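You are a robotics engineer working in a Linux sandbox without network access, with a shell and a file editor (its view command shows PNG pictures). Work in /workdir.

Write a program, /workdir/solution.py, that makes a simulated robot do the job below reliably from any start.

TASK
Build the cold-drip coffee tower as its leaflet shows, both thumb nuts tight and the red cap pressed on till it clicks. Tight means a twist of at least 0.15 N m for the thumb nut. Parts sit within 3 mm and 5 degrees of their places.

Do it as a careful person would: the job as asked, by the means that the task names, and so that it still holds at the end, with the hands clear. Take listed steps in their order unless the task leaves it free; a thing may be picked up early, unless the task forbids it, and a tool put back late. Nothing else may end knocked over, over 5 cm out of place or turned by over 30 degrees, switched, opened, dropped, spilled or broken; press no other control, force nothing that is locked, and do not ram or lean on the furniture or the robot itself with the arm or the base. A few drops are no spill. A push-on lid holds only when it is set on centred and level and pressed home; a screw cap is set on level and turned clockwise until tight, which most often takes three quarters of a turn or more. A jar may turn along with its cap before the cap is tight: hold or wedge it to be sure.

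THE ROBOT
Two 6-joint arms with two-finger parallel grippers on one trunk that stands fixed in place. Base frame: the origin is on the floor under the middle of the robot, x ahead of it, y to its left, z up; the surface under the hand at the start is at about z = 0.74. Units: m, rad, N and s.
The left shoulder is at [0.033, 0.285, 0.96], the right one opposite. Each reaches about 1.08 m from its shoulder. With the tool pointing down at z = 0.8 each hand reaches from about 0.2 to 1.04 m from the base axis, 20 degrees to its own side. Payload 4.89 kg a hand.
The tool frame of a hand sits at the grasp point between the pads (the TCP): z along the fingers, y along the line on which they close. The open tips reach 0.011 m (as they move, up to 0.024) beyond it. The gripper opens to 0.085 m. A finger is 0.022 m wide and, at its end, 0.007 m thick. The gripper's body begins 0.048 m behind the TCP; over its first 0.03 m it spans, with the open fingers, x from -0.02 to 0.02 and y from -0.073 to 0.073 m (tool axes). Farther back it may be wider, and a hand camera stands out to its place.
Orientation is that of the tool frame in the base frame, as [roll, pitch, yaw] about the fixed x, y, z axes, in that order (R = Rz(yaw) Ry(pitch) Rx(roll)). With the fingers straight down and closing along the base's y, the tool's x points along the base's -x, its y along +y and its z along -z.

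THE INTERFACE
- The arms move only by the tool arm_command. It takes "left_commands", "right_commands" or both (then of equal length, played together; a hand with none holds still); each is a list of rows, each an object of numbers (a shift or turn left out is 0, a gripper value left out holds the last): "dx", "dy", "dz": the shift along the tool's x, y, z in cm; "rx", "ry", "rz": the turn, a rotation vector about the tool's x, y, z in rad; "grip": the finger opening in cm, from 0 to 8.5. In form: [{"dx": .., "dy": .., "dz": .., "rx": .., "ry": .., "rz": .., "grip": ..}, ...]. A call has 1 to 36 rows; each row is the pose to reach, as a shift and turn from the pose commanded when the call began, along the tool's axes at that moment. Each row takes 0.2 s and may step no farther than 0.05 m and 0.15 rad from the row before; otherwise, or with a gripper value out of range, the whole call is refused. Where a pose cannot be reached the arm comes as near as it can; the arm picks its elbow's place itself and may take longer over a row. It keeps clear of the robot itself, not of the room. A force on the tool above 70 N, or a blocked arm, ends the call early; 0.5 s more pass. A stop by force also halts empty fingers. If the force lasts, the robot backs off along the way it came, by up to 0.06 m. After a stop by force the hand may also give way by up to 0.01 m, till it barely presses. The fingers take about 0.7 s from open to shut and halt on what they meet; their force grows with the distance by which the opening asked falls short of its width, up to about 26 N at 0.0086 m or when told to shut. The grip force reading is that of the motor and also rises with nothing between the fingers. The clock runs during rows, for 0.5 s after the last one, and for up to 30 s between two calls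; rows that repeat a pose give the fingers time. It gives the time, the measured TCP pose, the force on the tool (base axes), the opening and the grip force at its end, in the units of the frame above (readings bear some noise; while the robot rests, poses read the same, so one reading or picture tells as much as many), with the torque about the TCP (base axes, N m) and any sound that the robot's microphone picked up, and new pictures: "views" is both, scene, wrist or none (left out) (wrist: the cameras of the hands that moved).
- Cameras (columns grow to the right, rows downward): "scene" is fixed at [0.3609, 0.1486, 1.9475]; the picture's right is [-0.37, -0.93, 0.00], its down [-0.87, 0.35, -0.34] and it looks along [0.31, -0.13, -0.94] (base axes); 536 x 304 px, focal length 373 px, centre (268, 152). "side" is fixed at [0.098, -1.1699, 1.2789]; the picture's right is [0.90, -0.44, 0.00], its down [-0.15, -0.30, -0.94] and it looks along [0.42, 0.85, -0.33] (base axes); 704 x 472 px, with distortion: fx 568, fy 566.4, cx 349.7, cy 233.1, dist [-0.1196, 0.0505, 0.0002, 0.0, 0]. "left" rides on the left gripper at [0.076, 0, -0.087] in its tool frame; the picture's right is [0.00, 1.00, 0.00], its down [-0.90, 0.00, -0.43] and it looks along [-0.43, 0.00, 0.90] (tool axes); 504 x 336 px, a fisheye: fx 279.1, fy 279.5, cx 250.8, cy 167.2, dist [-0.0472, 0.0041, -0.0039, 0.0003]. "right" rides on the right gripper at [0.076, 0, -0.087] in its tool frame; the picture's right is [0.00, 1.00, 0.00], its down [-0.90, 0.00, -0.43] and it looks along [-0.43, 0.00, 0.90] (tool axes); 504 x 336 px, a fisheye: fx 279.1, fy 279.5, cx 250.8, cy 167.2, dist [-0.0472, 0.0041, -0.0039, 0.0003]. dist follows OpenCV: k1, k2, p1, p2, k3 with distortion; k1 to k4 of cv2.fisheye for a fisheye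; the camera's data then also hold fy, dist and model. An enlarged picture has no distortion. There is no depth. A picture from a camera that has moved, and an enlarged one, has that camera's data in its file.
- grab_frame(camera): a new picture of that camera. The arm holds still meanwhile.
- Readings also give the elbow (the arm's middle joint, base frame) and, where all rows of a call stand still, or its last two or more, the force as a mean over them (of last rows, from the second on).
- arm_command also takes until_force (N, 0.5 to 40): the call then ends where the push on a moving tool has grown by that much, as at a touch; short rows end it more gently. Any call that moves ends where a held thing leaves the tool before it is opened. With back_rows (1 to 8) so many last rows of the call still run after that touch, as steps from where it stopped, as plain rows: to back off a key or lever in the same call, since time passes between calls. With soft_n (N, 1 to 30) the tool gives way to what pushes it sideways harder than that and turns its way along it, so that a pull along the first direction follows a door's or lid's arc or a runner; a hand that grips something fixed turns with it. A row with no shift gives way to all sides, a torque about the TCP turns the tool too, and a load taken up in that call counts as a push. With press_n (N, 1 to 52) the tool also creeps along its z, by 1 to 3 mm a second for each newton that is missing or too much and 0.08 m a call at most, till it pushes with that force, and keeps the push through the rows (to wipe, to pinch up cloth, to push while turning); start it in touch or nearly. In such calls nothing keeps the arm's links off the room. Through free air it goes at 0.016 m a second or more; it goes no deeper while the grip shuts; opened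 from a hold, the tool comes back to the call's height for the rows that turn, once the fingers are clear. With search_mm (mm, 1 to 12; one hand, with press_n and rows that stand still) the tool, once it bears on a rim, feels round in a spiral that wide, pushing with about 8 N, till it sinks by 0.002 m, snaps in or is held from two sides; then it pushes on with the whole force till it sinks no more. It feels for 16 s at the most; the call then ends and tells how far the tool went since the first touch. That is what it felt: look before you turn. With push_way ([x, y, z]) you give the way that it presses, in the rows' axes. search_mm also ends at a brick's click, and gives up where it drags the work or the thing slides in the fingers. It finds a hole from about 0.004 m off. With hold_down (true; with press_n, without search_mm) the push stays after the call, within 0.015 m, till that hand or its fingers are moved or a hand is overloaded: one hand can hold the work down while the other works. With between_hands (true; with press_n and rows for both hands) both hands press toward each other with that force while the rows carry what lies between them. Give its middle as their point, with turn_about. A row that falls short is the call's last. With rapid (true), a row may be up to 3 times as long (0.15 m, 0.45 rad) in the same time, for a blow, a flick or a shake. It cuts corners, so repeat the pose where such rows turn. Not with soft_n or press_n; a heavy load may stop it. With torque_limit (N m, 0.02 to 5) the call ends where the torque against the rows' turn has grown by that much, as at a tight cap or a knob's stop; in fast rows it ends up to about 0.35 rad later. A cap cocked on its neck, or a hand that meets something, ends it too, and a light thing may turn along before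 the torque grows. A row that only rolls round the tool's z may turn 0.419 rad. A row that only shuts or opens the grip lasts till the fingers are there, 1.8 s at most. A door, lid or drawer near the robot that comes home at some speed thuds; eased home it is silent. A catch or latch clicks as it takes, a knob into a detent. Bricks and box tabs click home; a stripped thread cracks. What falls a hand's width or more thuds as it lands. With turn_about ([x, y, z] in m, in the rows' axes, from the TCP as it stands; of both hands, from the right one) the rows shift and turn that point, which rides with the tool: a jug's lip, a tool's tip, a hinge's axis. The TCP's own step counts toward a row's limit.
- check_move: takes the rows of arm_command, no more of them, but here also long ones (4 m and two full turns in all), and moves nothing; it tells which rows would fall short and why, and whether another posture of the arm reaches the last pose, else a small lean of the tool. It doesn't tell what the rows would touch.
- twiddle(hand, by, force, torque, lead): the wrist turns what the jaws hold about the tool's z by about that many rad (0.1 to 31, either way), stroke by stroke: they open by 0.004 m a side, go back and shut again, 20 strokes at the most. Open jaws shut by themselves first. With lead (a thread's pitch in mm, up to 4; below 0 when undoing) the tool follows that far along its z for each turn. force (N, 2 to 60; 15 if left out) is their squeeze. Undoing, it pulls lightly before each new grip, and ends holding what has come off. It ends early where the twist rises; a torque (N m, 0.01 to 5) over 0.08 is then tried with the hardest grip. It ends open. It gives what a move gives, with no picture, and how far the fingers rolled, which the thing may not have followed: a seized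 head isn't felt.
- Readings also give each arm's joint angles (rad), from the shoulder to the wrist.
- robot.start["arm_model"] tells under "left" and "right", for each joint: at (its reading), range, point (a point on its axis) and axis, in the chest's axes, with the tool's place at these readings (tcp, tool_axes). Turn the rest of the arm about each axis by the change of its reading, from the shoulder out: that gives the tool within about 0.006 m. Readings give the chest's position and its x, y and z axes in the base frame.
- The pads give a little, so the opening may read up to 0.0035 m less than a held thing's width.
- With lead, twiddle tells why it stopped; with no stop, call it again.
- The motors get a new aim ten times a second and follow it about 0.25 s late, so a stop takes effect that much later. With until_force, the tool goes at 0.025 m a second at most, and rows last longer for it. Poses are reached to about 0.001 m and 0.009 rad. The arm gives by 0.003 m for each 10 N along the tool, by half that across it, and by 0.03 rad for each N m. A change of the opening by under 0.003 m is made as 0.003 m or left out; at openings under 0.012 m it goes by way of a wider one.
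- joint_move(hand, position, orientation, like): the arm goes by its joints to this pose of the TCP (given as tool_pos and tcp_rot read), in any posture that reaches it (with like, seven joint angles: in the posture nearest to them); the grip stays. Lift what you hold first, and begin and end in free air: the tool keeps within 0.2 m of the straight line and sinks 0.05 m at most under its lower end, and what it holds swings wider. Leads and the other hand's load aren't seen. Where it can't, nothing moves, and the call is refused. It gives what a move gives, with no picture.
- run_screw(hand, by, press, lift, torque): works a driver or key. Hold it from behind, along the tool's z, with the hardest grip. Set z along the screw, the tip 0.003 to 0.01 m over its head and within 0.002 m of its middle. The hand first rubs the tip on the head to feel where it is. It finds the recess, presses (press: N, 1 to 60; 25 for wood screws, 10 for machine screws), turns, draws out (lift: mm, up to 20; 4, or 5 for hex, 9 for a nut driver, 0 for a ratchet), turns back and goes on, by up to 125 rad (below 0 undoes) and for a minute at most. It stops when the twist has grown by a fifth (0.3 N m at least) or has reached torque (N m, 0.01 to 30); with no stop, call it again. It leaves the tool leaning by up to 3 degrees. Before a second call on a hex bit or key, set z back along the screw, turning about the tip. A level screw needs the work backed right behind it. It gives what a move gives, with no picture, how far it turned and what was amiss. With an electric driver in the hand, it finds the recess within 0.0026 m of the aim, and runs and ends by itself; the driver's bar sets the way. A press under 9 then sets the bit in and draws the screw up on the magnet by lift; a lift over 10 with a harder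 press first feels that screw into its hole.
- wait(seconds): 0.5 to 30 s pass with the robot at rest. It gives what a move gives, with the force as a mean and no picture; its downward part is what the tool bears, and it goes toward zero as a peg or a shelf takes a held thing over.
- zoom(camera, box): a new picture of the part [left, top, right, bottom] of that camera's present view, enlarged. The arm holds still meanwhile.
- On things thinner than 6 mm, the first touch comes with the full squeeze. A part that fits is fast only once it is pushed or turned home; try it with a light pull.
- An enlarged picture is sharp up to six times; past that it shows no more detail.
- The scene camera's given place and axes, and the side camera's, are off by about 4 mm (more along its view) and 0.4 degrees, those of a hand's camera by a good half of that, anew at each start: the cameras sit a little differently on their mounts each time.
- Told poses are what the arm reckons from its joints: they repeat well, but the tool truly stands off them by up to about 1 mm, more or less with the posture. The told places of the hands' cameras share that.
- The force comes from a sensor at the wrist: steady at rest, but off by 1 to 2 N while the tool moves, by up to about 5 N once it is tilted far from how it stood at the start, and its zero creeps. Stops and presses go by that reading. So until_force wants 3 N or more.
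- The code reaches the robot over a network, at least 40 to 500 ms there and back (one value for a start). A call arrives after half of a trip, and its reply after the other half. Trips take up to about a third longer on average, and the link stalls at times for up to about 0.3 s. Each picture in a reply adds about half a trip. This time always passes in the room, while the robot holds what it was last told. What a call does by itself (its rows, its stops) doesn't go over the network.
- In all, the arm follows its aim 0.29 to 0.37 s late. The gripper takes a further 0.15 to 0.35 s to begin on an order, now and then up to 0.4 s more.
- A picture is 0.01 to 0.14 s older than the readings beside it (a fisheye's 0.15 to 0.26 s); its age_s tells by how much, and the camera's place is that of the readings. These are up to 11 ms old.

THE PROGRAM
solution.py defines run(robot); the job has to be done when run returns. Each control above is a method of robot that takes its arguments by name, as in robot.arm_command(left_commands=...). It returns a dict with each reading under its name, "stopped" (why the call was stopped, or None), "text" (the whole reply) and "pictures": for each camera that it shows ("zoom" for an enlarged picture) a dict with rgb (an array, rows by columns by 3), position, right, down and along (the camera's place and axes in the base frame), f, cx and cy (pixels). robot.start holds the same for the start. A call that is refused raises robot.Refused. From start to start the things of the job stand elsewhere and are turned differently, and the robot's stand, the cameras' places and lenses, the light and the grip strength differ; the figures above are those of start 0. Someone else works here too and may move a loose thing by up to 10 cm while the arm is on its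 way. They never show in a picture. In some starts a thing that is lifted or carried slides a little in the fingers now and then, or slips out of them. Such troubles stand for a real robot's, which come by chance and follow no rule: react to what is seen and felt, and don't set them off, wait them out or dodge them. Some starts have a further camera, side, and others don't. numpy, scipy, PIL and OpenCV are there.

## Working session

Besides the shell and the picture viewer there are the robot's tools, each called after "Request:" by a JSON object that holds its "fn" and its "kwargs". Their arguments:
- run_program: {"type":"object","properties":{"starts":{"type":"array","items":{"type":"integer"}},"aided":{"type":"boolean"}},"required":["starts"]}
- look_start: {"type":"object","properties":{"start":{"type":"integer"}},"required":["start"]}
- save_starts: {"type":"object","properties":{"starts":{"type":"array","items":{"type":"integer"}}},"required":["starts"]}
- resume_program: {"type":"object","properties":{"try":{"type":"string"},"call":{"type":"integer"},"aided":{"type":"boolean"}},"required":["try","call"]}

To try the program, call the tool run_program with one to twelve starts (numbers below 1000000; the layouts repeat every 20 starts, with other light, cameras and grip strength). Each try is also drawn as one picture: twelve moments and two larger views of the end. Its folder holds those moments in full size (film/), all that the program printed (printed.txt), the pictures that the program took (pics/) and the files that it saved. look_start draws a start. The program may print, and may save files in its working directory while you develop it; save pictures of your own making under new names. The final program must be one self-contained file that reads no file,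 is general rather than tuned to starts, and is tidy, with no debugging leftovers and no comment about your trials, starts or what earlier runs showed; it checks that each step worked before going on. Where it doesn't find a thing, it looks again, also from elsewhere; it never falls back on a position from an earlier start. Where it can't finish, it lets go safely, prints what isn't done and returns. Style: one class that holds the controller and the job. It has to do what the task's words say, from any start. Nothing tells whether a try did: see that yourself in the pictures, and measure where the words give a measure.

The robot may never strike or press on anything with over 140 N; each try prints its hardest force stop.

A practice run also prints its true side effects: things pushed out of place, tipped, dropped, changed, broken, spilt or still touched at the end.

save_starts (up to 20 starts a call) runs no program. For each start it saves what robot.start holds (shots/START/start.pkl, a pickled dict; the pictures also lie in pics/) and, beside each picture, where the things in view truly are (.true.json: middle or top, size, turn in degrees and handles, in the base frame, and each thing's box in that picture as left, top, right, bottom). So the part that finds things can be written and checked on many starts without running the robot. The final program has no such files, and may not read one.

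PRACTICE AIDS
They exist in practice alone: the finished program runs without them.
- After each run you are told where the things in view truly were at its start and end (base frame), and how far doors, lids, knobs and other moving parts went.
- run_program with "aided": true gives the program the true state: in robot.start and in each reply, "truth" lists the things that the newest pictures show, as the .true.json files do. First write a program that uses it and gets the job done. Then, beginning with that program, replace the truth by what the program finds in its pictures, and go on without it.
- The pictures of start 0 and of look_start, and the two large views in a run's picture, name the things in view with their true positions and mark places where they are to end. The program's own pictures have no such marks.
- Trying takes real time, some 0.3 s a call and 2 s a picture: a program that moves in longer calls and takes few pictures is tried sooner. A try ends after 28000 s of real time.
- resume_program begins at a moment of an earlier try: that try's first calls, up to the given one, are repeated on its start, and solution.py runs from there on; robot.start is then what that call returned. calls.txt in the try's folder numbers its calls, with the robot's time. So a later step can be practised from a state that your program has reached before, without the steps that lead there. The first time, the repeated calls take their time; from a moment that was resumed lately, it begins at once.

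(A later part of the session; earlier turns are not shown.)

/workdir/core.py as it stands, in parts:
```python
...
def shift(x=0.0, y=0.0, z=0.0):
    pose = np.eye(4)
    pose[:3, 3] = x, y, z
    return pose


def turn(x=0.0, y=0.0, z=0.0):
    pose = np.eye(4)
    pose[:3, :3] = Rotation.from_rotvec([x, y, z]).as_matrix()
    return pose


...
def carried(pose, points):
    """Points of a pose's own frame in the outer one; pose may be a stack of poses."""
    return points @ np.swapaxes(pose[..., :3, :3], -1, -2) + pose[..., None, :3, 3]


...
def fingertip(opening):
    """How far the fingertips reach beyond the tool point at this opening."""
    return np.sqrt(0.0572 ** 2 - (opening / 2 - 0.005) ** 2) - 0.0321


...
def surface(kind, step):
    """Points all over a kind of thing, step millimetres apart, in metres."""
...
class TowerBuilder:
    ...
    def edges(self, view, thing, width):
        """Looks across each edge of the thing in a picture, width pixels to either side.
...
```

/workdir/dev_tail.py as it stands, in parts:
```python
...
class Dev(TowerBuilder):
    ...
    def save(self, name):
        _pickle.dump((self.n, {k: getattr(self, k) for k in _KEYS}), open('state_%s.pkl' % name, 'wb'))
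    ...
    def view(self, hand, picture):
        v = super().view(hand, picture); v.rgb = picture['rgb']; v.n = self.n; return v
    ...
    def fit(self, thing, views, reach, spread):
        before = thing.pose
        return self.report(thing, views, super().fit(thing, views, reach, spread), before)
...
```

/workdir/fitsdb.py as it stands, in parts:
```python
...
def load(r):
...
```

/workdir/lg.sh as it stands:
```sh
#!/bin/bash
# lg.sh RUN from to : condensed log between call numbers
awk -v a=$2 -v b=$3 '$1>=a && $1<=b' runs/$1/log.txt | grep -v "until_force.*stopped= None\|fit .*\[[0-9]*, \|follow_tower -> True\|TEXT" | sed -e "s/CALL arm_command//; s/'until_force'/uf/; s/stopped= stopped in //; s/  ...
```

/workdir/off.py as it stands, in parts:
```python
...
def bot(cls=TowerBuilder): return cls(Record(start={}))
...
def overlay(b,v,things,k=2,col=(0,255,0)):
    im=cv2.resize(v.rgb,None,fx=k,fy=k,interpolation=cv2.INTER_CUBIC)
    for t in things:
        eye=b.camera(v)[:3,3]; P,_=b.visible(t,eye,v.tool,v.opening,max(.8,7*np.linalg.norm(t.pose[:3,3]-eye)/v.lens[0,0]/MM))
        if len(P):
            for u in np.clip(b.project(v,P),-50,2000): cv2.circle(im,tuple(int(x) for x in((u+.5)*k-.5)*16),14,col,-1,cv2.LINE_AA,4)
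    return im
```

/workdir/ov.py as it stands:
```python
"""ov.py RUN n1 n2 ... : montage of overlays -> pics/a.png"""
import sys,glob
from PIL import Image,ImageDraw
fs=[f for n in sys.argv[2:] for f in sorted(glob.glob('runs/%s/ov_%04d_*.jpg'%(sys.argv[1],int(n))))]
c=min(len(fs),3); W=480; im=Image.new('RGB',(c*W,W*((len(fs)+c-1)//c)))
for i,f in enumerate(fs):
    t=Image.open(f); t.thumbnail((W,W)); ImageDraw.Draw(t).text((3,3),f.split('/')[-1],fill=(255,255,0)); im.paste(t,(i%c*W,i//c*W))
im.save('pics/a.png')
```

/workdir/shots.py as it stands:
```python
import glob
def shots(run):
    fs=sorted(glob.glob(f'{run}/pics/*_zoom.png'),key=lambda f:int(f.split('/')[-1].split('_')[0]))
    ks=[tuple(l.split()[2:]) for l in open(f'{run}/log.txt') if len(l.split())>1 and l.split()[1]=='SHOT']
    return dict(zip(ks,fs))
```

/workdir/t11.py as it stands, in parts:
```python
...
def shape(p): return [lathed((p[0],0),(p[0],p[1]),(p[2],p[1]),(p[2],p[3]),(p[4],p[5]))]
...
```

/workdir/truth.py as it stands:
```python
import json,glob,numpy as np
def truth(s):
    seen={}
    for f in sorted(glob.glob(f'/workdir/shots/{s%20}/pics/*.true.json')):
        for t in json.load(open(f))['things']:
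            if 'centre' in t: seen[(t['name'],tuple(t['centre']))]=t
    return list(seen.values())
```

View /workdir/pics/a.png

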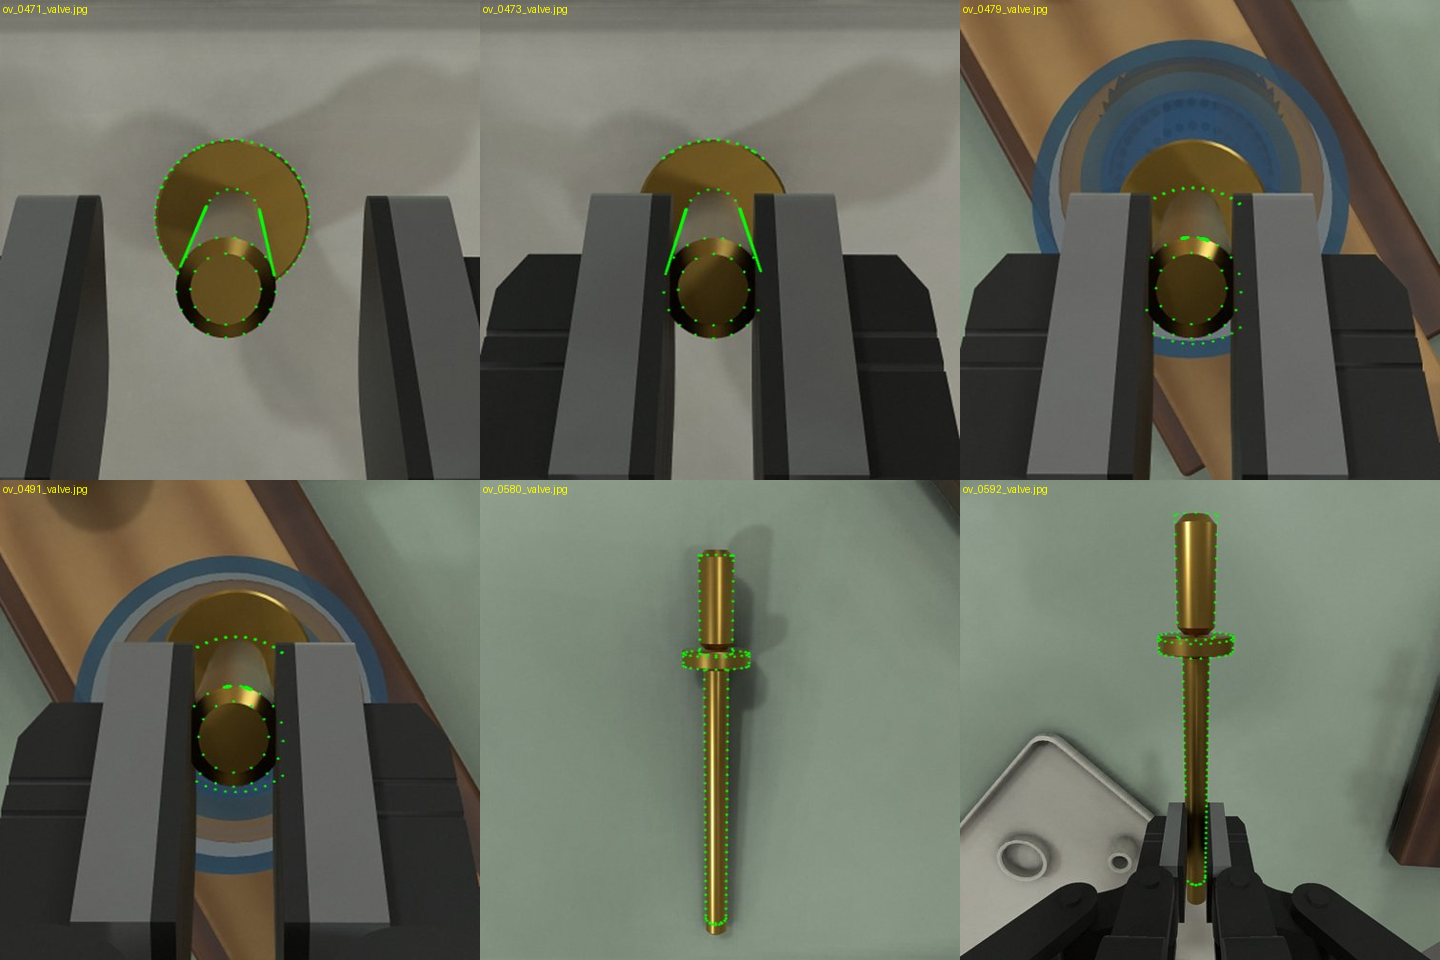

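```bash
cd /workdir && cat fitsdb.py; cat qs.py; python - <<'E'
import pickle
F=pickle.load(open('/workdir/runs/022_start35/fits.pkl','rb'))
print(F[-1]['truth'], F[-1].keys())
E
```

```text
import pickle,glob
from off import *
from dims2 import dimfit
def records(pat,kind):
    out=[]
    for f in sorted(sum((glob.glob(f'runs/{p}/fits.pkl') for p in pat.split()),[])):
        seen=set()
        R=pickle.load(open(f,'rb'))
        for r in R:
            if r['kind']==kind and r['n'] not in seen and 'rgb' in r: seen.add(r['n']); r['run']=f.split('/')[1]; out.append(r)
        del R
    return out
def load(r):
    b=bot(); h=r['hand']; b.mounts[h]=r['mount']; T=r['tool']
    b.readings.update({h+'_tool_pos':T[:3,3],h+'_tcp_rot':Rotation.from_matrix(T[:3,:3]).as_euler('xyz'),h+'_grip_width':r['opening']})
    K=r['lens']; c=r['told']; rgb=cv2.imdecode(r['rgb'],1)
    v=b.view(h,dict(rgb=rgb,position=c[:3,3],right=c[:3,0],down=c[:3,1],along=c[:3,2],f=K[0,0],fy=K[1,1],cx=K[0,2]+.5,cy=K[1,2]+.5)); v.rgb=rgb
    t=Record(kind=r['kind'],pose=r['pose'].copy()); b.things=[Record(kind=k,pose=p) for k,p in r['others']]+[t]
    c=carried(t.pose,np.array([[0,0,surface(t.kind,5)[:,2].max()/2]]))[0]
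    tr=min(r['truth'],key=lambda x:np.linalg.norm(c-x['centre']),default=None)
    if tr and np.linalg.norm(c-tr['centre'])>0.006: tr=None
    return b,v,t,tr
def level(t,z):
    t.pose=shift(*t.pose[:2,3],z)@turn(z=np.arctan2(t.pose[1,0],t.pose[0,0]))
def resting(pat,kind,dz=0.0):
    obs=[]
    for r in records(pat,kind):
        if r['held'] or r['q']<0.4: continue
        b,v,t,tr=load(r)
        if tr and tr['tilt']==0:
            c=carried(t.pose,np.array([[0,0,surface(t.kind,5)[:,2].max()*.7]]))[0]; t.pose[:2,3]=c[:2]
            level(t,tr['foot_top_z'][0]+dz); t.z0=t.pose[2,3]; t.zs=.0007; t.ts=.002; t.q=b.fit(t,[v],.002,(t.zs,t.ts)); t.name=(r['run'],r['n']); obs.append((b,v,t))
    return obs
def sheet(obs,out='pics/a.png',cols=3,k=1):
    ims=[overlay(b,v,[t],k) for b,v,t in obs]; H=max(i.shape[0] for i in ims);W=max(i.shape[1] for i in ims)
    S=np.zeros((H*((len(ims)+cols-1)//cols),W*cols,3),np.uint8)
    for i,im in enumerate(ims): S[i//cols*H:i//cols*H+im.shape[0],i%cols*W:i%cols*W+im.shape[1]]=im
    Image.fromarray(S).save(out)
import pickle,glob,sys,numpy as np,collections
from core import *
D=collections.defaultdict(list)
for f in [f for a in sys.argv[1:] for f in glob.glob('runs/%s*/fits.pkl'%a)]:
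    for r in pickle.load(open(f,'rb')):
        c=carried(r['pose'],np.array([[0,0,surface(r['kind'],5)[:,2].max()/2]]))[0]
        ds=[np.linalg.norm(c-t['centre']) for t in r['truth'] if 'centre' in t]
        if ds: D[r['kind'],min(ds)<.0035].append(r['q'])
for k in sorted(D): print(k,len(D[k]),np.percentile(D[k],[0,3,50] if k[1] else [50,90,100]).round(2))
[{'name': 'drip valve', 'centre': [0.796, 0.147, 0.748], 'size': [0.022, 0.022, 0.13], 'yaw': -134.0, 'tilt': 94, 'foot_top_z': [0.731, 0.766]}] dict_keys(['n', 'kind', 'pose', 'before', 'q', 'hand', 'told', 'tool', 'opening', 'mount', 'held', 'placed', 'truth', 'lens', 'others'])
```

```bash
cd /workdir && cat > fitsdb.py <<'E'
import pickle,glob,os
from off import *
def P(a): return '(%.1f %.1f %.1f t%.1f)' % (*(a[:3, 3] * 1e3), np.degrees(np.arccos(np.clip(a[2, 2], -1, 1))))
def records(pat,kind=None):
    out=[]
    for f in sorted(sum((glob.glob(f'runs/{p}*/fits.pkl') for p in pat.split()),[])):
        seen=set()
        for r in pickle.load(open(f,'rb')):
            r['run']=f.split('/')[1]; r['file']='runs/%s/pics/%03d_zoom.png'%(r['run'],r['n'])
            if kind in (None,r['kind']) and (r['n'],r['kind']) not in seen and os.path.exists(r['file']): seen.add((r['n'],r['kind'])); out.append(r)
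    return out
def middle(t): return carried(t.pose,np.array([[0,0,surface(t.kind,5)[:,2].max()/2]]))[0]
def load(r,cls=TowerBuilder):
    b=bot(cls); h=r['hand']; b.mounts[h]=r['mount']; T=r['tool']
    b.readings.update({h+'_tool_pos':T[:3,3],h+'_tcp_rot':Rotation.from_matrix(T[:3,:3]).as_euler('xyz'),h+'_grip_width':r['opening']})
    K=r['lens']; c=r['told']; rgb=np.array(Image.open(r['file']).convert('RGB'))
    v=b.view(h,dict(rgb=rgb,position=c[:3,3],right=c[:3,0],down=c[:3,1],along=c[:3,2],f=K[0,0],fy=K[1,1],cx=K[0,2]+.5,cy=K[1,2]+.5)); v.rgb=rgb
    t=Record(kind=r['kind'],pose=r['pose'].copy()); b.things=[Record(kind=k,pose=p) for k,p in r['others']]+[t]
    c=middle(t)
    tr=min([x for x in r['truth'] if 'centre' in x],key=lambda x:np.linalg.norm(c-x['centre']),default=None)
    if tr and np.linalg.norm(c-tr['centre'])>0.02: tr=None
    return b,v,t,tr
def sheet(obs,out='pics/a.png',cols=3,k=1):
    ims=[overlay(b,v,[t],k) for b,v,t in obs]; H=max(i.shape[0] for i in ims);W=max(i.shape[1] for i in ims)
    S=np.zeros((H*((len(ims)+cols-1)//cols),W*cols,3),np.uint8)
    for i,im in enumerate(ims): S[i//cols*H:i//cols*H+im.shape[0],i%cols*W:i%cols*W+im.shape[1]]=im
    Image.fromarray(S).save(out)
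E
python - <<'E'
from fitsdb import *
R={r['n']:r for r in records('022_start35','valve')}
for n in (473,479):
  r=R[n]; b,v,t,tr=load(r); print(n,tr['centre'])
  tool=r['tool']; held=np.linalg.inv(tool)@r['before']; pads=shift(z=fingertip(.008)-.012)
  for drop,swing in [(0,0),(.003,0),(.006,0),(.01,0),(-.003,0),(0,.08),(0,-.08)]:
    t.pose=shift(z=-drop)@tool@pads@turn(y=swing)@np.linalg.inv(pads)@held
    for sp in (.005,.04):
        p0=t.pose; q=b.fit(t,[v],.005,(.002,sp)); e=b.edges(v,t,4)
        print(drop,swing,sp,'%.2f'%q,len(e[0]),P(t.pose),(middle(t)-tr['centre'])*1e3); t.pose=p0
E
```

```text
Traceback (most recent call last):
  File "<stdin>", line 4, in <module>
KeyError: 473
```

```bash
cd /workdir && ls runs/022_start35/pics | sed -n '200,215p'; ls runs/022_start35/pics | wc -l; ls runs/022_start35/pics | tail -3; grep -n "zoom" runs/022_start35/calls.txt | wc -l; du -sh runs; df -h /workdir | tail -1
```

```text
329_zoom.png
332_zoom.json
332_zoom.png
334_zoom.json
334_zoom.png
337_zoom.json
337_zoom.png
340_zoom.json
340_zoom.png
347_zoom.json
347_zoom.png
349_zoom.json
349_zoom.png
353_zoom.json
353_zoom.png
356_zoom.json
428
804_zoom.png
808_zoom.json
808_zoom.png
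210
2.2G	runs
/dev/vda        252G  3.7G   78G   5% /
```

```bash
cd /workdir && python - <<'E'
s=open('fitsdb.py').read()
s=s.replace("""        seen=set()
""","""        seen=set(); d=os.path.dirname(f)
        calls=[int(l.split()[0]) for l in open(d+'/calls.txt') if 'zoom' in l]; pics=sorted(glob.glob(d+'/pics/*_zoom.png'),key=lambda x:int(os.path.basename(x).split('_')[0]))
        files=dict(zip(calls[::-1],pics[::-1]))
""").replace("r['file']='runs/%s/pics/%03d_zoom.png'%(r['run'],r['n'])","r['file']=files.get(r['n'],'none')")
open('fitsdb.py','w').write(s)
E
cat > x2.py <<'E'
from fitsdb import *
R={r['n']:r for r in records('022_start35','valve')}
for n in (473,479):
  r=R[n]; b,v,t,tr=load(r); print(n,tr['centre'],r['file'])
  tool=r['tool']; held=np.linalg.inv(tool)@r['before']; pads=shift(z=fingertip(.008)-.012)
  for drop,swing in [(0,0),(.003,0),(.006,0),(.01,0),(-.003,0),(0,.08),(0,-.08)]:
    t.pose=shift(z=-drop)@tool@pads@turn(y=swing)@np.linalg.inv(pads)@held
    for sp in (.005,.04):
        p0=t.pose; q=b.fit(t,[v],.005,(.002,sp)); e=b.edges(v,t,4)
        print(drop,swing,sp,'%.2f'%q,len(e[0]),P(t.pose),(middle(t)-tr['centre'])*1e3); t.pose=p0
E
python x2.py
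```

```text
473 [0.896, 0.28, 0.809] runs/022_start35/pics/526_zoom.png
0 0 0.005 0.85 263 (896.0 280.2 745.1 t0.3) [-0.24 -0.01  0.97]
0 0 0.04 0.86 263 (896.0 280.2 745.1 t0.3) [-0.23 -0.01  0.99]
0.003 0 0.005 0.85 259 (896.0 280.1 744.1 t0.2) [-0.23  0.03 -0.09]
0.003 0 0.04 0.85 259 (896.0 280.1 744.1 t0.2) [-0.23  0.02 -0.08]
0.006 0 0.005 0.83 260 (896.0 280.1 742.8 t0.2) [-0.23  0.07 -1.3 ]
0.006 0 0.04 0.84 260 (896.0 280.1 742.7 t0.2) [-0.22  0.08 -1.48]
0.01 0 0.005 0.80 254 (895.9 280.3 735.7 t0.3) [-0.21  0.02 -8.44]
0.01 0 0.04 0.82 252 (896.0 280.3 735.7 t0.4) [-0.21 -0.01 -8.46]
-0.003 0 0.005 0.85 264 (896.0 280.2 746.2 t0.3) [-0.24 -0.05  2.02]
-0.003 0 0.04 0.86 264 (896.0 280.2 746.4 t0.3) [-0.24 -0.06  2.28]
0 0.08 0.005 0.39 295 (897.3 269.7 745.8 t4.5) [ 0.42 -5.2   1.41]
0 0.08 0.04 0.33 296 (897.1 269.4 744.6 t4.8) [ 0.45 -5.18  0.23]
0 -0.08 0.005 0.57 75 (896.0 289.7 744.2 t4.3) [-0.21  4.79 -0.18]
0 -0.08 0.04 0.66 60 (896.7 291.4 744.4 t5.1) [ 0.15  5.64 -0.03]
479 [0.759, 0.012, 1.158] runs/022_start35/pics/532_zoom.png
0 0 0.005 0.82 247 (758.5 12.8 1093.6 t0.2) [-0.34  0.74  0.45]
0 0 0.04 0.83 248 (758.4 12.8 1093.6 t0.2) [-0.34  0.74  0.42]
0.003 0 0.005 0.81 246 (758.4 12.8 1092.5 t0.2) [-0.35  0.78 -0.65]
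0.003 0 0.04 0.81 246 (758.4 12.8 1092.4 t0.2) [-0.35  0.78 -0.71]
0.006 0 0.005 0.83 246 (758.4 12.7 1091.4 t0.2) [-0.35  0.82 -1.73]
0.006 0 0.04 0.83 246 (758.4 12.7 1091.3 t0.2) [-0.36  0.82 -1.84]
0.01 0 0.005 0.76 251 (758.4 12.8 1084.5 t0.2) [-0.37  0.78 -8.64]
0.01 0 0.04 0.76 250 (758.4 12.8 1084.2 t0.2) [-0.38  0.79 -8.93]
-0.003 0 0.005 0.84 247 (758.5 12.8 1094.6 t0.2) [-0.33  0.7   1.44]
-0.003 0 0.04 0.84 247 (758.4 12.8 1094.6 t0.2) [-0.33  0.7   1.47]
0 0.08 0.005 0.41 254 (762.0 3.8 1095.6 t4.7) [ 1.37 -3.13  2.26]
0 0.08 0.04 0.40 258 (762.2 3.7 1094.2 t4.8) [ 1.39 -3.15  0.8 ]
0 -0.08 0.005 0.86 250 (756.8 21.9 1093.5 t4.2) [-1.16  5.27  0.2 ]
0 -0.08 0.04 0.85 252 (756.6 21.7 1093.5 t4.1) [-1.25  5.2   0.2 ]
```

```bash
cd /workdir && grep -n "STEP\|TROUBLE" runs/022_start25/log.txt | cut -c1-160 | sed -n 12,22p; A=$(grep "slipped" runs/022_start25/log.txt | head -1| awk '{print $1}'); ./lg.sh 022_start25 $((A-12)) $((A+45)) 220 | grep -v "outlook" | head -50
```

```text
266: 321   616 === STEP 11 pale shelf 0
282: 334   642 TROUBLE it slipped out of the fingers ['place', 'sight', 'travel', 'rise', 'move', 'glide', 'follow']
283: 334   642 === STEP 11 pale shelf 1
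316: 379   728 === STEP 12 nut 0
359: 432   994 === STEP 13 nut 0
376: 444  1018 TROUBLE it slipped out of the fingers ['place', 'sight', 'travel', 'rise', 'move', 'glide', 'follow']
377: 444  1018 === STEP 13 nut 1
442: 533  1442 TROUBLE the nut does not get tight ['tighten']
443: 533  1442 === STEP 13 nut 2
499: 603  1843 TROUBLE the nut does not get tight ['tighten']
500: 603  1843 === STEP 13 nut 3
 324 623 fit pale shelf [324] q0.98 [-0.4 0.3 0.4|0.0 0.0 0.1] (718.4 -164.2 751.8 t0.1) err [ 0.4 0.8 -0.2]
 324 623 fit pale shelf [324] q0.98 [-0.0 -0.0 -0.0|0.0 0.0 -0.0] (718.4 -164.2 751.8 t0.1) err [ 0.4 0.8 -0.2]
 328 632 fit pale shelf [328] q0.98 [0.3 -0.1 -0.1|0.0 0.0 0.0] (718.7 -164.3 751.7 t0.1) err [ 0.7 0.7 -0.3]
 331 636 fit pale shelf [331] q0.98 [0.2 -0.0 0.1|0.0 0.0 0.0] (718.7 -164.3 751.8 t0.2) err [ 0.7 0.7 -0.2]
 332 639 grip -> 58.0 asked 0.0 force 22.7 
 333 639 fit pale shelf [333] q0.96 [1.2 -0.1 0.1|0.0 0.0 -0.0] (719.8 -164.4 751.8 t0.2) err [ 0.8 0.6 -0.2]
 333 639 inspect -> (True, '(-0.5 -1.2 22.0 t179.6)', ([ 0.4, -0.1])) 
 334 642 {} row 5 (right hand): the held thing left the tool (718.0 -165.1 886.7 t179.7) F [0.4 0.6 0. ] w 0.0 
 334 642 TROUBLE it slipped out of the fingers ['place', 'sight', 'travel', 'rise', 'move', 'glide', 'follow']
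 334 642 === STEP 11 pale shelf 1
 351 665 find -> ('pale shelf', 0.0, 0.743, ('0.48', '(719.8 -164.3 751.6 t0.1)')) cpu 3
 351 665 find -> ('pale shelf', 0.0, 0.758, ('0.51', '(719.8 -164.2 752.7 t0.0)')) 
 356 686 TRUTH [([0.719, -0.165, 0.758], 0)]
 356 686 examine -> (True, ['(719.8 -164.2 752.7 t0.0)', '(719.8 -164.3 751.6 t0.1)'], '(719.6 -164.1 751.8 t0.2)') 
 356 686 TRUTH [([0.719, -0.165, 0.758], 0)]
 356 686 search -> [('pale shelf', '(719.6 -164.1 751.8 t0.2)')] cpu 9
 356 686 plan -> total 0.8 right direct True cost 0.0 grip (0.0 0.0 21.8 t180.0) open 72 heading 90 
 358 692 fit pale shelf [358] q0.99 [-0.1 0.0 0.0|0.0 0.0 -0.0] (719.4 -164.1 751.8 t0.2) err [ 0.4 0.9 -0.2]
 358 692 fit pale shelf [358] q0.99 [-0.0 0.0 -0.0|0.0 0.0 -0.0] (719.4 -164.1 751.8 t0.2) err [ 0.4 0.9 -0.2]
 361 699 fit pale shelf [361] q0.97 [0.1 -0.4 -0.1|0.0 0.0 0.1] (719.6 -164.5 751.7 t0.2) err [ 0.6 0.4 -0.3]
 364 703 fit pale shelf [364] q0.98 [0.4 0.3 0.1|0.0 0.0 0.0] (719.9 -164.0 751.9 t0.2) err [ 0.9 0.9 -0.1]
 365 706 grip -> 58.0 asked 0.0 force 22.5 
 366 706 fit pale shelf [366] q0.95 [0.8 0.1 0.1|0.0 0.0 -0.2] (720.4 -164.1 751.9 t0.2) err [ 0.4 0.9 -0.1]
 366 706 inspect -> (True, '(-0.2 -1.0 21.9 t179.9)', ([ 0.1, -0. ])) 
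 369 713 fit upper post [369] q0.98 [0.5 -0.0 0.5|-0.0 0.0 -0.5] (666.8 167.9 882.3 t0.1) err [-0.3 0.8 0.8]
 370 713 fit upper post [370] q0.98 [0.6 0.0 -0.1|-0.0 0.0 -0.4] (737.9 36.5 881.7 t0.2) err [0.7 0.7 0.2]
 373 717 fit pale shelf [373] q0.96 [0.2 -0.6 -0.1|-0.0 -0.0 -0.1] (702.6 101.5 1025.3 t0.1) err [ 0.6 0.6 -0.7]
 373 717 inspect -> (True, '(0.4 -0.8 22.1 t179.9)', ([ 0., -0.])) 
 376 724 {uf: 4.5} row 14 (right hand): TOUCH (701.1 102.3 1003.7 t179.7) F [0.2 0.7 1. ] w 58.0 
 376 724 place -> [-0.2 0.1 -0.4|-0.0 0.4 -0.1] 
 377 726 grip -> 63.2 asked 63.0 force 0.0 
 379 728 fit pale shelf [379] q0.97 [-0.4 -0.2 0.4|-0.0 -0.0 0.0] (701.5 102.1 982.0 t0.4) err [-0.5 1.1 -0. ]
 379 728 verify -> [-0.6 -0.1 -0.0|-0.1 0.4 -0.1] 
 379 728 === STEP 12 nut 0
 379 728 plan -> total 2.5 right direct True cost 1.0 grip (0.0 0.0 34.1 t180.0) open 39 heading -0 
 379 728 plan -> total 2.5 right direct True cost 1.0 grip (0.0 0.0 34.1 t180.0) open 39 heading 15 
```

```bash
cd /workdir && ./lg.sh 022_start25 436 492 220 | grep -v "outlook" | head -50;  ./lg.sh 022_start25 520 570 200 | grep -v "outlook\|torque_l\|grip ->" | head -24; python ov.py 022_start25 438 442 468 471 474 475
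```

```text
 438 1007 fit nut [438] q0.74 [-0.3 -0.1 -0.3|-0.4 0.9 -0.1] (631.5 -230.4 743.7 t0.6) err [ -35.6 -397.4 -250.3]
 441 1012 fit nut [441] q0.72 [-0.0 -0.4 0.7|0.0 0.1 -0.3] (631.8 -230.9 744.0 t0.9) err [ -35.3 -397.8 -250. ]
 442 1014 grip -> 23.9 asked 0.0 force 23.0 
 443 1014 fit nut [443] q0.70 [-0.2 -0.6 0.1|0.0 -0.0 0.3] (631.6 -231.1 743.5 t0.9) err [ -35.5 -398. -250.5]
 443 1014 fit nut [443] q0.68 [0.0 0.0 0.0|0.0 -0.0 0.2] (631.6 -231.0 743.5 t0.9) err [ -35.5 -398. -250.5]
 443 1014 inspect -> (True, '(-0.0 -0.3 33.6 t179.9)', ([ 0.1, -0.1])) 
 444 1018 {} row 6 (right hand): the held thing left the tool (630.8 -230.4 895.6 t179.1) F [-0.3 0.7 -0.7] w 0.0 
 444 1018 TROUBLE it slipped out of the fingers ['place', 'sight', 'travel', 'rise', 'move', 'glide', 'follow']
 444 1018 === STEP 13 nut 1
 460 1036 find -> ('nut', 0.0, 0.743, ('0.49', '(625.2 -275.5 740.8 t0.0)')) 
 460 1036 find -> ('nut', 0.0, 0.758, ('0.25', '(625.2 -276.0 755.1 t1.6)')) 
 460 1036 find -> ('nut', np.float64(1.57), 0.743, None) 
 460 1036 find -> ('nut', np.float64(1.57), 0.758, None) 
 460 1036 find -> ('nut', 3.14, 0.743, ('0.46', '(624.9 -275.9 758.3 t176.6)')) 
 460 1036 find -> ('nut', 3.14, 0.758, ('0.25', '(626.4 -271.8 770.7 t180.0)')) 
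 465 1056 TRUTH [([0.667, 0.167, 1.002], 0)]
 465 1056 examine -> (True, ['(625.2 -275.5 740.8 t0.0)', '(624.9 -275.9 758.3 t176.6)', '(626.4 -271.8 770.7 t180.0)', '(625.2 -276.0 755.1 t1.6)'], '(625.0 -274.8 739.7 t0.2)') 
 465 1056 TRUTH [([0.667, 0.167, 1.002], 0)]
 465 1056 search -> [('nut', '(625.0 -274.8 739.7 t0.2)')] cpu 9
 465 1056 plan -> total 15.3 right direct True cost 1.0 grip (0.0 0.0 34.1 t180.0) open 39 heading 75 
 467 1062 fit nut [467] q0.70 [-0.2 -0.2 1.0|0.4 1.1 0.0] (624.8 -275.0 740.7 t1.2) err [ -42.1 -442.1 -253.3]
 467 1062 fit nut [467] q0.70 [-0.0 -0.0 0.1|-0.0 0.0 0.1] (624.8 -275.1 740.8 t1.2) err [ -42.1 -442.1 -253.2]
 470 1070 fit nut [470] q0.67 [0.3 -0.2 -0.8|-0.2 -0.7 -0.1] (625.1 -275.3 740.1 t0.5) err [ -41.9 -442.3 -253.9]
 472 1074 {uf: 4.5} row 5 (right hand): TOUCH (625.4 -274.4 775.4 t179.3) F [-0.4 1. 0.1] w 39.6 
 473 1074 fit nut [473] q0.64 [0.2 -0.5 1.0|-0.0 -0.0 -0.1] (625.4 -275.1 740.2 t0.6) err [ -41.6 -442.2 -253.8]
 474 1076 grip -> 23.9 asked 0.0 force 23.1 
 475 1076 fit nut [475] q0.64 [0.9 0.7 -0.3|0.2 -0.9 -0.1] (626.3 -274.1 739.4 t1.1) err [ -40.8 -441.2 -254.6]
 475 1076 fit nut [475] q0.63 [-0.0 0.0 -0.0|-0.0 -0.0 -0.1] (626.3 -274.1 739.3 t1.1) err [ -40.8 -441.2 -254.7]
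 475 1076 inspect -> (True, '(-0.1 -1.0 37.8 t178.8)', ([0.5, 1.1])) 
 478 1085 fit upper post [478] q0.99 [-0.6 0.7 0.8|0.0 0.0 -0.4] (737.2 37.2 882.5 t0.2) err [0. 0.4 1. ]
 481 1089 fit nut [481] q0.66 [0.6 0.4 0.1|-0.1 -0.2 -0.0] (736.9 38.1 1025.5 t0.2) err [ 69.9 -128.8 31.5]
 481 1089 fit nut [481] q0.66 [0.0 -0.0 -0.0|-0.1 0.0 -0.0] (736.9 38.1 1025.5 t0.2) err [ 69.9 -128.9 31.5]
 481 1089 inspect -> (True, '(-0.3 -0.3 37.7 t178.7)', ([0.8, 1.1])) 
 484 1098 {uf: 4.5} row 9 (right hand): TOUCH (736.7 37.0 1027.6 t178.9) F [0.5 1.1 0.8] w 23.9 
 484 1098 place -> [-0.0 -0.3 -4.1|-0.1 -0.3 -164.7] 
 485 1129 CALL twiddle {'hand': 'right', 'by': 14.0, 'lead': 1.25, 'torque': 0.25} stopped= the grip shut on nothing (736.8 36.3 1031.1 t178.4) F [-0.2 0.8 -0.3] w 16.4 
 487 1186 CALL twiddle {'hand': 'right', 'by': 14.0, 'lead': 1.25, 'torque': 0.25} stopped= None (737.5 37.3 1024.8 t179.4) F [-0.1 0.8 -0.7] w 39.2 
 491 1198 grip -> 23.9 asked 0.0 force 22.8 
 526 1342 CALL twiddle {'hand': 'right', 'by': 6.0, 'lead': 1.25, 'torque': 0.25} stopped= None (736.9 37.9 1025.7 t179.5) F [-0.7 0.6 -0.4] w 38.9 
 528 1374 CALL twiddle {'hand': 'right', 'by': 6.0, 'lead': 1.25, 'torque': 0.25} stopped= None (736.8 36.8 1025.0 t179.6) F [ 0.2 0.9 -1.2] w 38.3 
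 530 1406 CALL twiddle {'hand': 'right', 'by': 6.0, 'lead': 1.25, 'torque': 0.25} stopped= None (737.6 36.8 1025.1 t179.6) F [-0.5 1. -0.5] w 38.9 
 532 1440 CALL twiddle {'hand': 'right', 'by': 6.0, 'lead': 1.25, 'torque': 0.25} stopped= None (736.3 38.0 1025.7 t179.4) F [ 0. 1. -0.1] w 39.6 
 533 1442 TROUBLE the nut does not get tight ['tighten']
 533 1442 === STEP 13 nut 2
 533 1442 plan -> total 1.0 right direct True cost 0.0 grip (0.0 0.0 29.6 t180.0) open 39 heading 44 
 536 1445 fit nut [536] q0.74 [-0.6 -0.3 0.6|0.1 -0.3 0.0] (736.3 36.9 990.5 t0.3) err [ 69.2 -129. -3.5]
 536 1445 fit nut [536] q0.72 [-0.0 -0.0 0.0|-0.0 -0.0 -0.0] (736.3 36.9 990.6 t0.3) err [ 69.2 -129.1 -3.4]
 539 1449 fit nut [539] q0.66 [0.1 -0.1 -0.0|0.0 -0.0 0.1] (736.3 36.8 990.5 t0.4) err [ 69.3 -129.2 -3.5]
 542 1454 fit nut [542] q0.69 [0.0 -0.2 0.6|-0.3 0.3 -0.0] (736.4 36.8 991.0 t0.2) err [ 69.4 -129.2 -3. ]
 544 1456 fit nut [544] q0.62 [2.4 1.0 -2.5|-0.4 1.5 -0.3] (738.3 37.4 988.9 t2.0) err [ 71.5 -128.5 -5.1]
 544 1456 fit nut [544] q0.65 [0.0 0.0 -0.0|0.1 0.0 -0.9] (738.3 37.4 988.8 t1.9) err [ 71.5 -128.4 -5.2]
 544 1456 inspect -> (True, '(-1.9 -0.8 31.2 t177.3)', ([-2.5, -0.8])) 
 547 1463 fit upper post [547] q0.97 [0.1 -0.0 -0.4|0.2 0.3 0.4] (737.3 37.2 882.2 t0.1) err [0.4 1.2 0.6]
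 550 1467 fit nut [550] q0.63 [0.7 -0.7 0.7|-0.0 0.7 -0.0] (737.7 36.6 1025.2 t0.8) err [ 70.8 -129.3 31.2]
 550 1467 fit nut [550] q0.60 [-0.0 0.0 -0.0|0.0 0.0 -0.2] (737.7 36.6 1025.2 t0.8) err [ 70.8 -129.3 31.2]
 550 1467 inspect -> (True, '(-1.1 -1.2 30.5 t177.2)', ([-2.3, -1.5])) 
 554 1476 fit nut [554] q0.68 [-0.3 -0.3 0.0|3.1 -0.6 0.2] (737.3 37.1 989.8 t3.3) err [ 70.2 -129.3 -4.2]
 554 1476 fit nut [554] q0.65 [0.1 -0.2 0.2|-0.1 -0.0 -1.3] (737.4 36.9 990.0 t3.2) err [ 70.3 -129.5 -4. ]
 554 1476 inspect -> (True, '(-0.6 -0.9 30.3 t179.6)', ([ 0.3, -0.1])) 
 554 1476 place -> [-0.2 -0.3 -4.0|3.2 -0.5 -16.1] cpu 4
 555 1532 CALL twiddle {'hand': 'right', 'by': 14.0, 'lead': 1.25, 'torque': 0.25} stopped= None (736.5 35.4 1022.2 t177.0) F [-0.3 1.4 0. ] w 37.6 
 557 1588 CALL twiddle {'hand': 'right', 'by': 14.0, 'lead': 1.25, 'torque': 0.25} stopped= None (737.2 36.7 1024.6 t179.2) F [-0.5 1.2 -0.9] w 37.3 
```

View /workdir/pics/a.png

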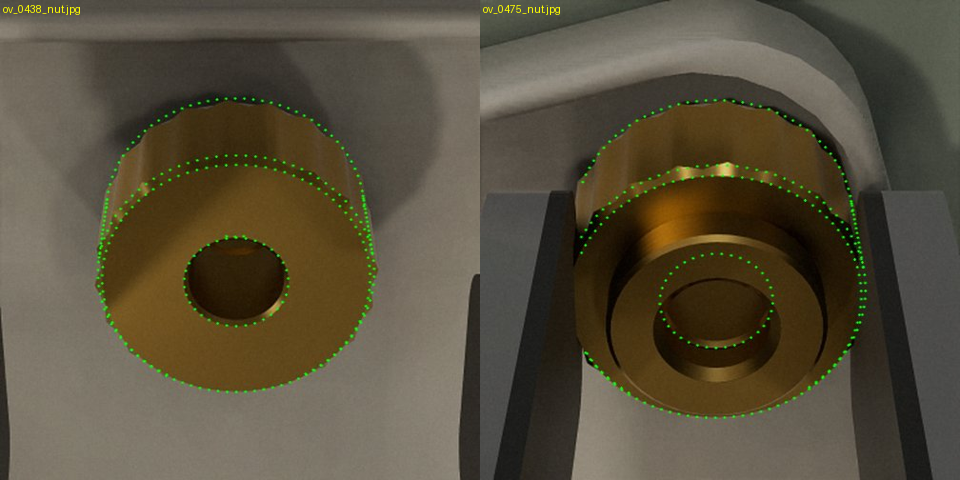

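```bash
cd /workdir && cat dims2.py; cat ed.py; python - <<'E'
from fitsdb import *
import collections
R=records('02'); print(len(R),collections.Counter(r['kind'] for r in R))
print([(r['n'],round(r['q'],2)) for r in records('022_start25','nut')][:40])
E
```

```text
from off import *
import core
def dimfit(b,kind,obs,fixed=(),iters=3,width=5,free_pose=True):
    """obs: list of (view, thing); adjusts radii/heights of SHAPES[kind]"""
    sh=SHAPES[kind]
    for it in range(iters):
        names=sorted({('r',i,r) for i,p in enumerate(sh) for r,z in p.profile}|{('z',0,z) for p in sh for r,z in p.profile})
        n=len(names); H=np.zeros((n,n)); g=np.zeros(n); sup={}
        for bb,v,t in obs:
            keep={}
            orig=bb.project
            def spy(view,P):
                keep['P']=P; return orig(view,P)
            bb.project=spy; e=bb.edges(v,t,width); del bb.project
            if e is None: continue
            J,off,wt=e; P=keep['P']-[0,0,1e-4]; loc=carried(np.linalg.inv(t.pose),P)/MM; gl=J[:,:3]@t.pose[:3,:3]*MM
            D=np.zeros((len(P),n)); lab=[]
            for a,q in enumerate(loc):
                best=None
                for i,p in enumerate(sh):
                    w=q[:2]-[p.x,0]; ext=abs(w)-[p.stretch,0]
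                    r=np.hypot(*w) if p.round else ext.max(); rad=w/r if p.round else np.sign(w)*(ext>ext.max()-1e-3)
                    pr=p.profile
                    for j in range(len(pr)):
                        k=min(j+1,len(pr)-1); d=pr[k]-pr[j]; u=np.clip(((r,q[2])-pr[j])@d/(d@d+1e-9),0,1); dist=np.hypot(*(pr[j]+u*d-(r,q[2])))
                        if best is None or dist<best[0]-1e-6: best=(dist,i,j,k,u,rad)
                _,i,j,k,u,rad=best
                for m,f in((j,1-u),(k,u)):
                    D[a,names.index(('r',i,sh[i].profile[m,0]))]+=f*gl[a,:2]@rad; D[a,names.index(('z',0,sh[i].profile[m,1]))]+=f*gl[a,2]
                lab.append((i,j if u<1e-3 else k if u>1-1e-3 else j+.5))
            blur=[2.5,1.5,1.0,1.0,1.0][it]; w=wt*np.exp(-.5*(off/blur)**2); tot=w.sum(1); y=(w*off).sum(1)/(tot+1e-9); c=tot/(tot+.25)*30/len(y)
            for l,x in zip(lab,np.minimum((wt*(abs(off)<1.3)).max(1)/.4,1)): sup.setdefault(l,[]).append(x)
            A=np.c_[D,J]; M=(A.T*c)@A; r=(A.T*c)@y; M[n:,n:]+=np.diag(np.array([.002,.002,t.zs,t.ts,t.ts,.02])**-2.)
            Ki=np.linalg.inv(M[n:,n:]); H+=M[:n,:n]-M[:n,n:]@Ki@M[n:,:n]; g+=r[:n]-M[:n,n:]@Ki@r[n:]
        d=np.linalg.solve(H+np.diag([1e8 if (nm[0],nm[2]) in fixed else 2 for nm in names]),g)*(1.5 if it<iters-1 else 1)
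        new={nm:round(nm[2]+x,2) for nm,x in zip(names,d)}
        for i,p in enumerate(sh): p.profile=np.array([(new['r',i,r],new['z',0,z]) for r,z in p.profile])
        qs=[bb.fit(t,[v],.0015,(t.zs,t.ts)) for bb,v,t in obs]
    print(kind,[p.profile.tolist() for p in sh],'q',round(np.mean(qs),2)); print('   support',{k:round(float(np.mean(x)),2) for k,x in sorted(sup.items())})
class Ed:
    def __init__(s,f='core.py'): s.f=f; s.t=open(f).read()
    def rep(s,a,b,n=1):
        assert s.t.count(a)==n,(s.t.count(a),a); s.t=s.t.replace(a,b)
    def cut(s,a,b,new):
        assert s.t.count(a)==1,(s.t.count(a),a); i=s.t.index(a); j=s.t.index(b,i+len(a)) if b else len(s.t); s.t=s.t[:i]+new+s.t[j:]
    def save(s): compile(s.t,s.f,'exec'); open(s.f,'w').write(s.t)
1838 Counter({'nut': 317, 'lower post': 232, 'upper post': 190, 'dark shelf': 142, 'carafe': 137, 'base': 129, 'pale shelf': 114, 'valve': 102, 'collar': 98, 'amber glass': 97, 'filter': 76, 'spreader': 72, 'blue glass': 58, 'lid': 44, 'cap': 30})
[(381, 0.69), (384, 0.7), (387, 0.71), (389, 0.72), (395, 0.72), (432, 0.73), (434, 0.74), (438, 0.74), (441, 0.72), (443, 0.7), (467, 0.7), (470, 0.67), (473, 0.64), (475, 0.64), (481, 0.66), (536, 0.74), (539, 0.66), (542, 0.69), (544, 0.62), (550, 0.63), (554, 0.68), (606, 0.67), (609, 0.71), (612, 0.58), (614, 0.69), (620, 0.65), (624, 0.72), (676, 0.69), (679, 0.66), (682, 0.69), (734, 0.67), (737, 0.69), (740, 0.64), (793, 0.71), (796, 0.74), (799, 0.61), (852, 0.72), (855, 0.75), (858, 0.64), (910, 0.72)]
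```

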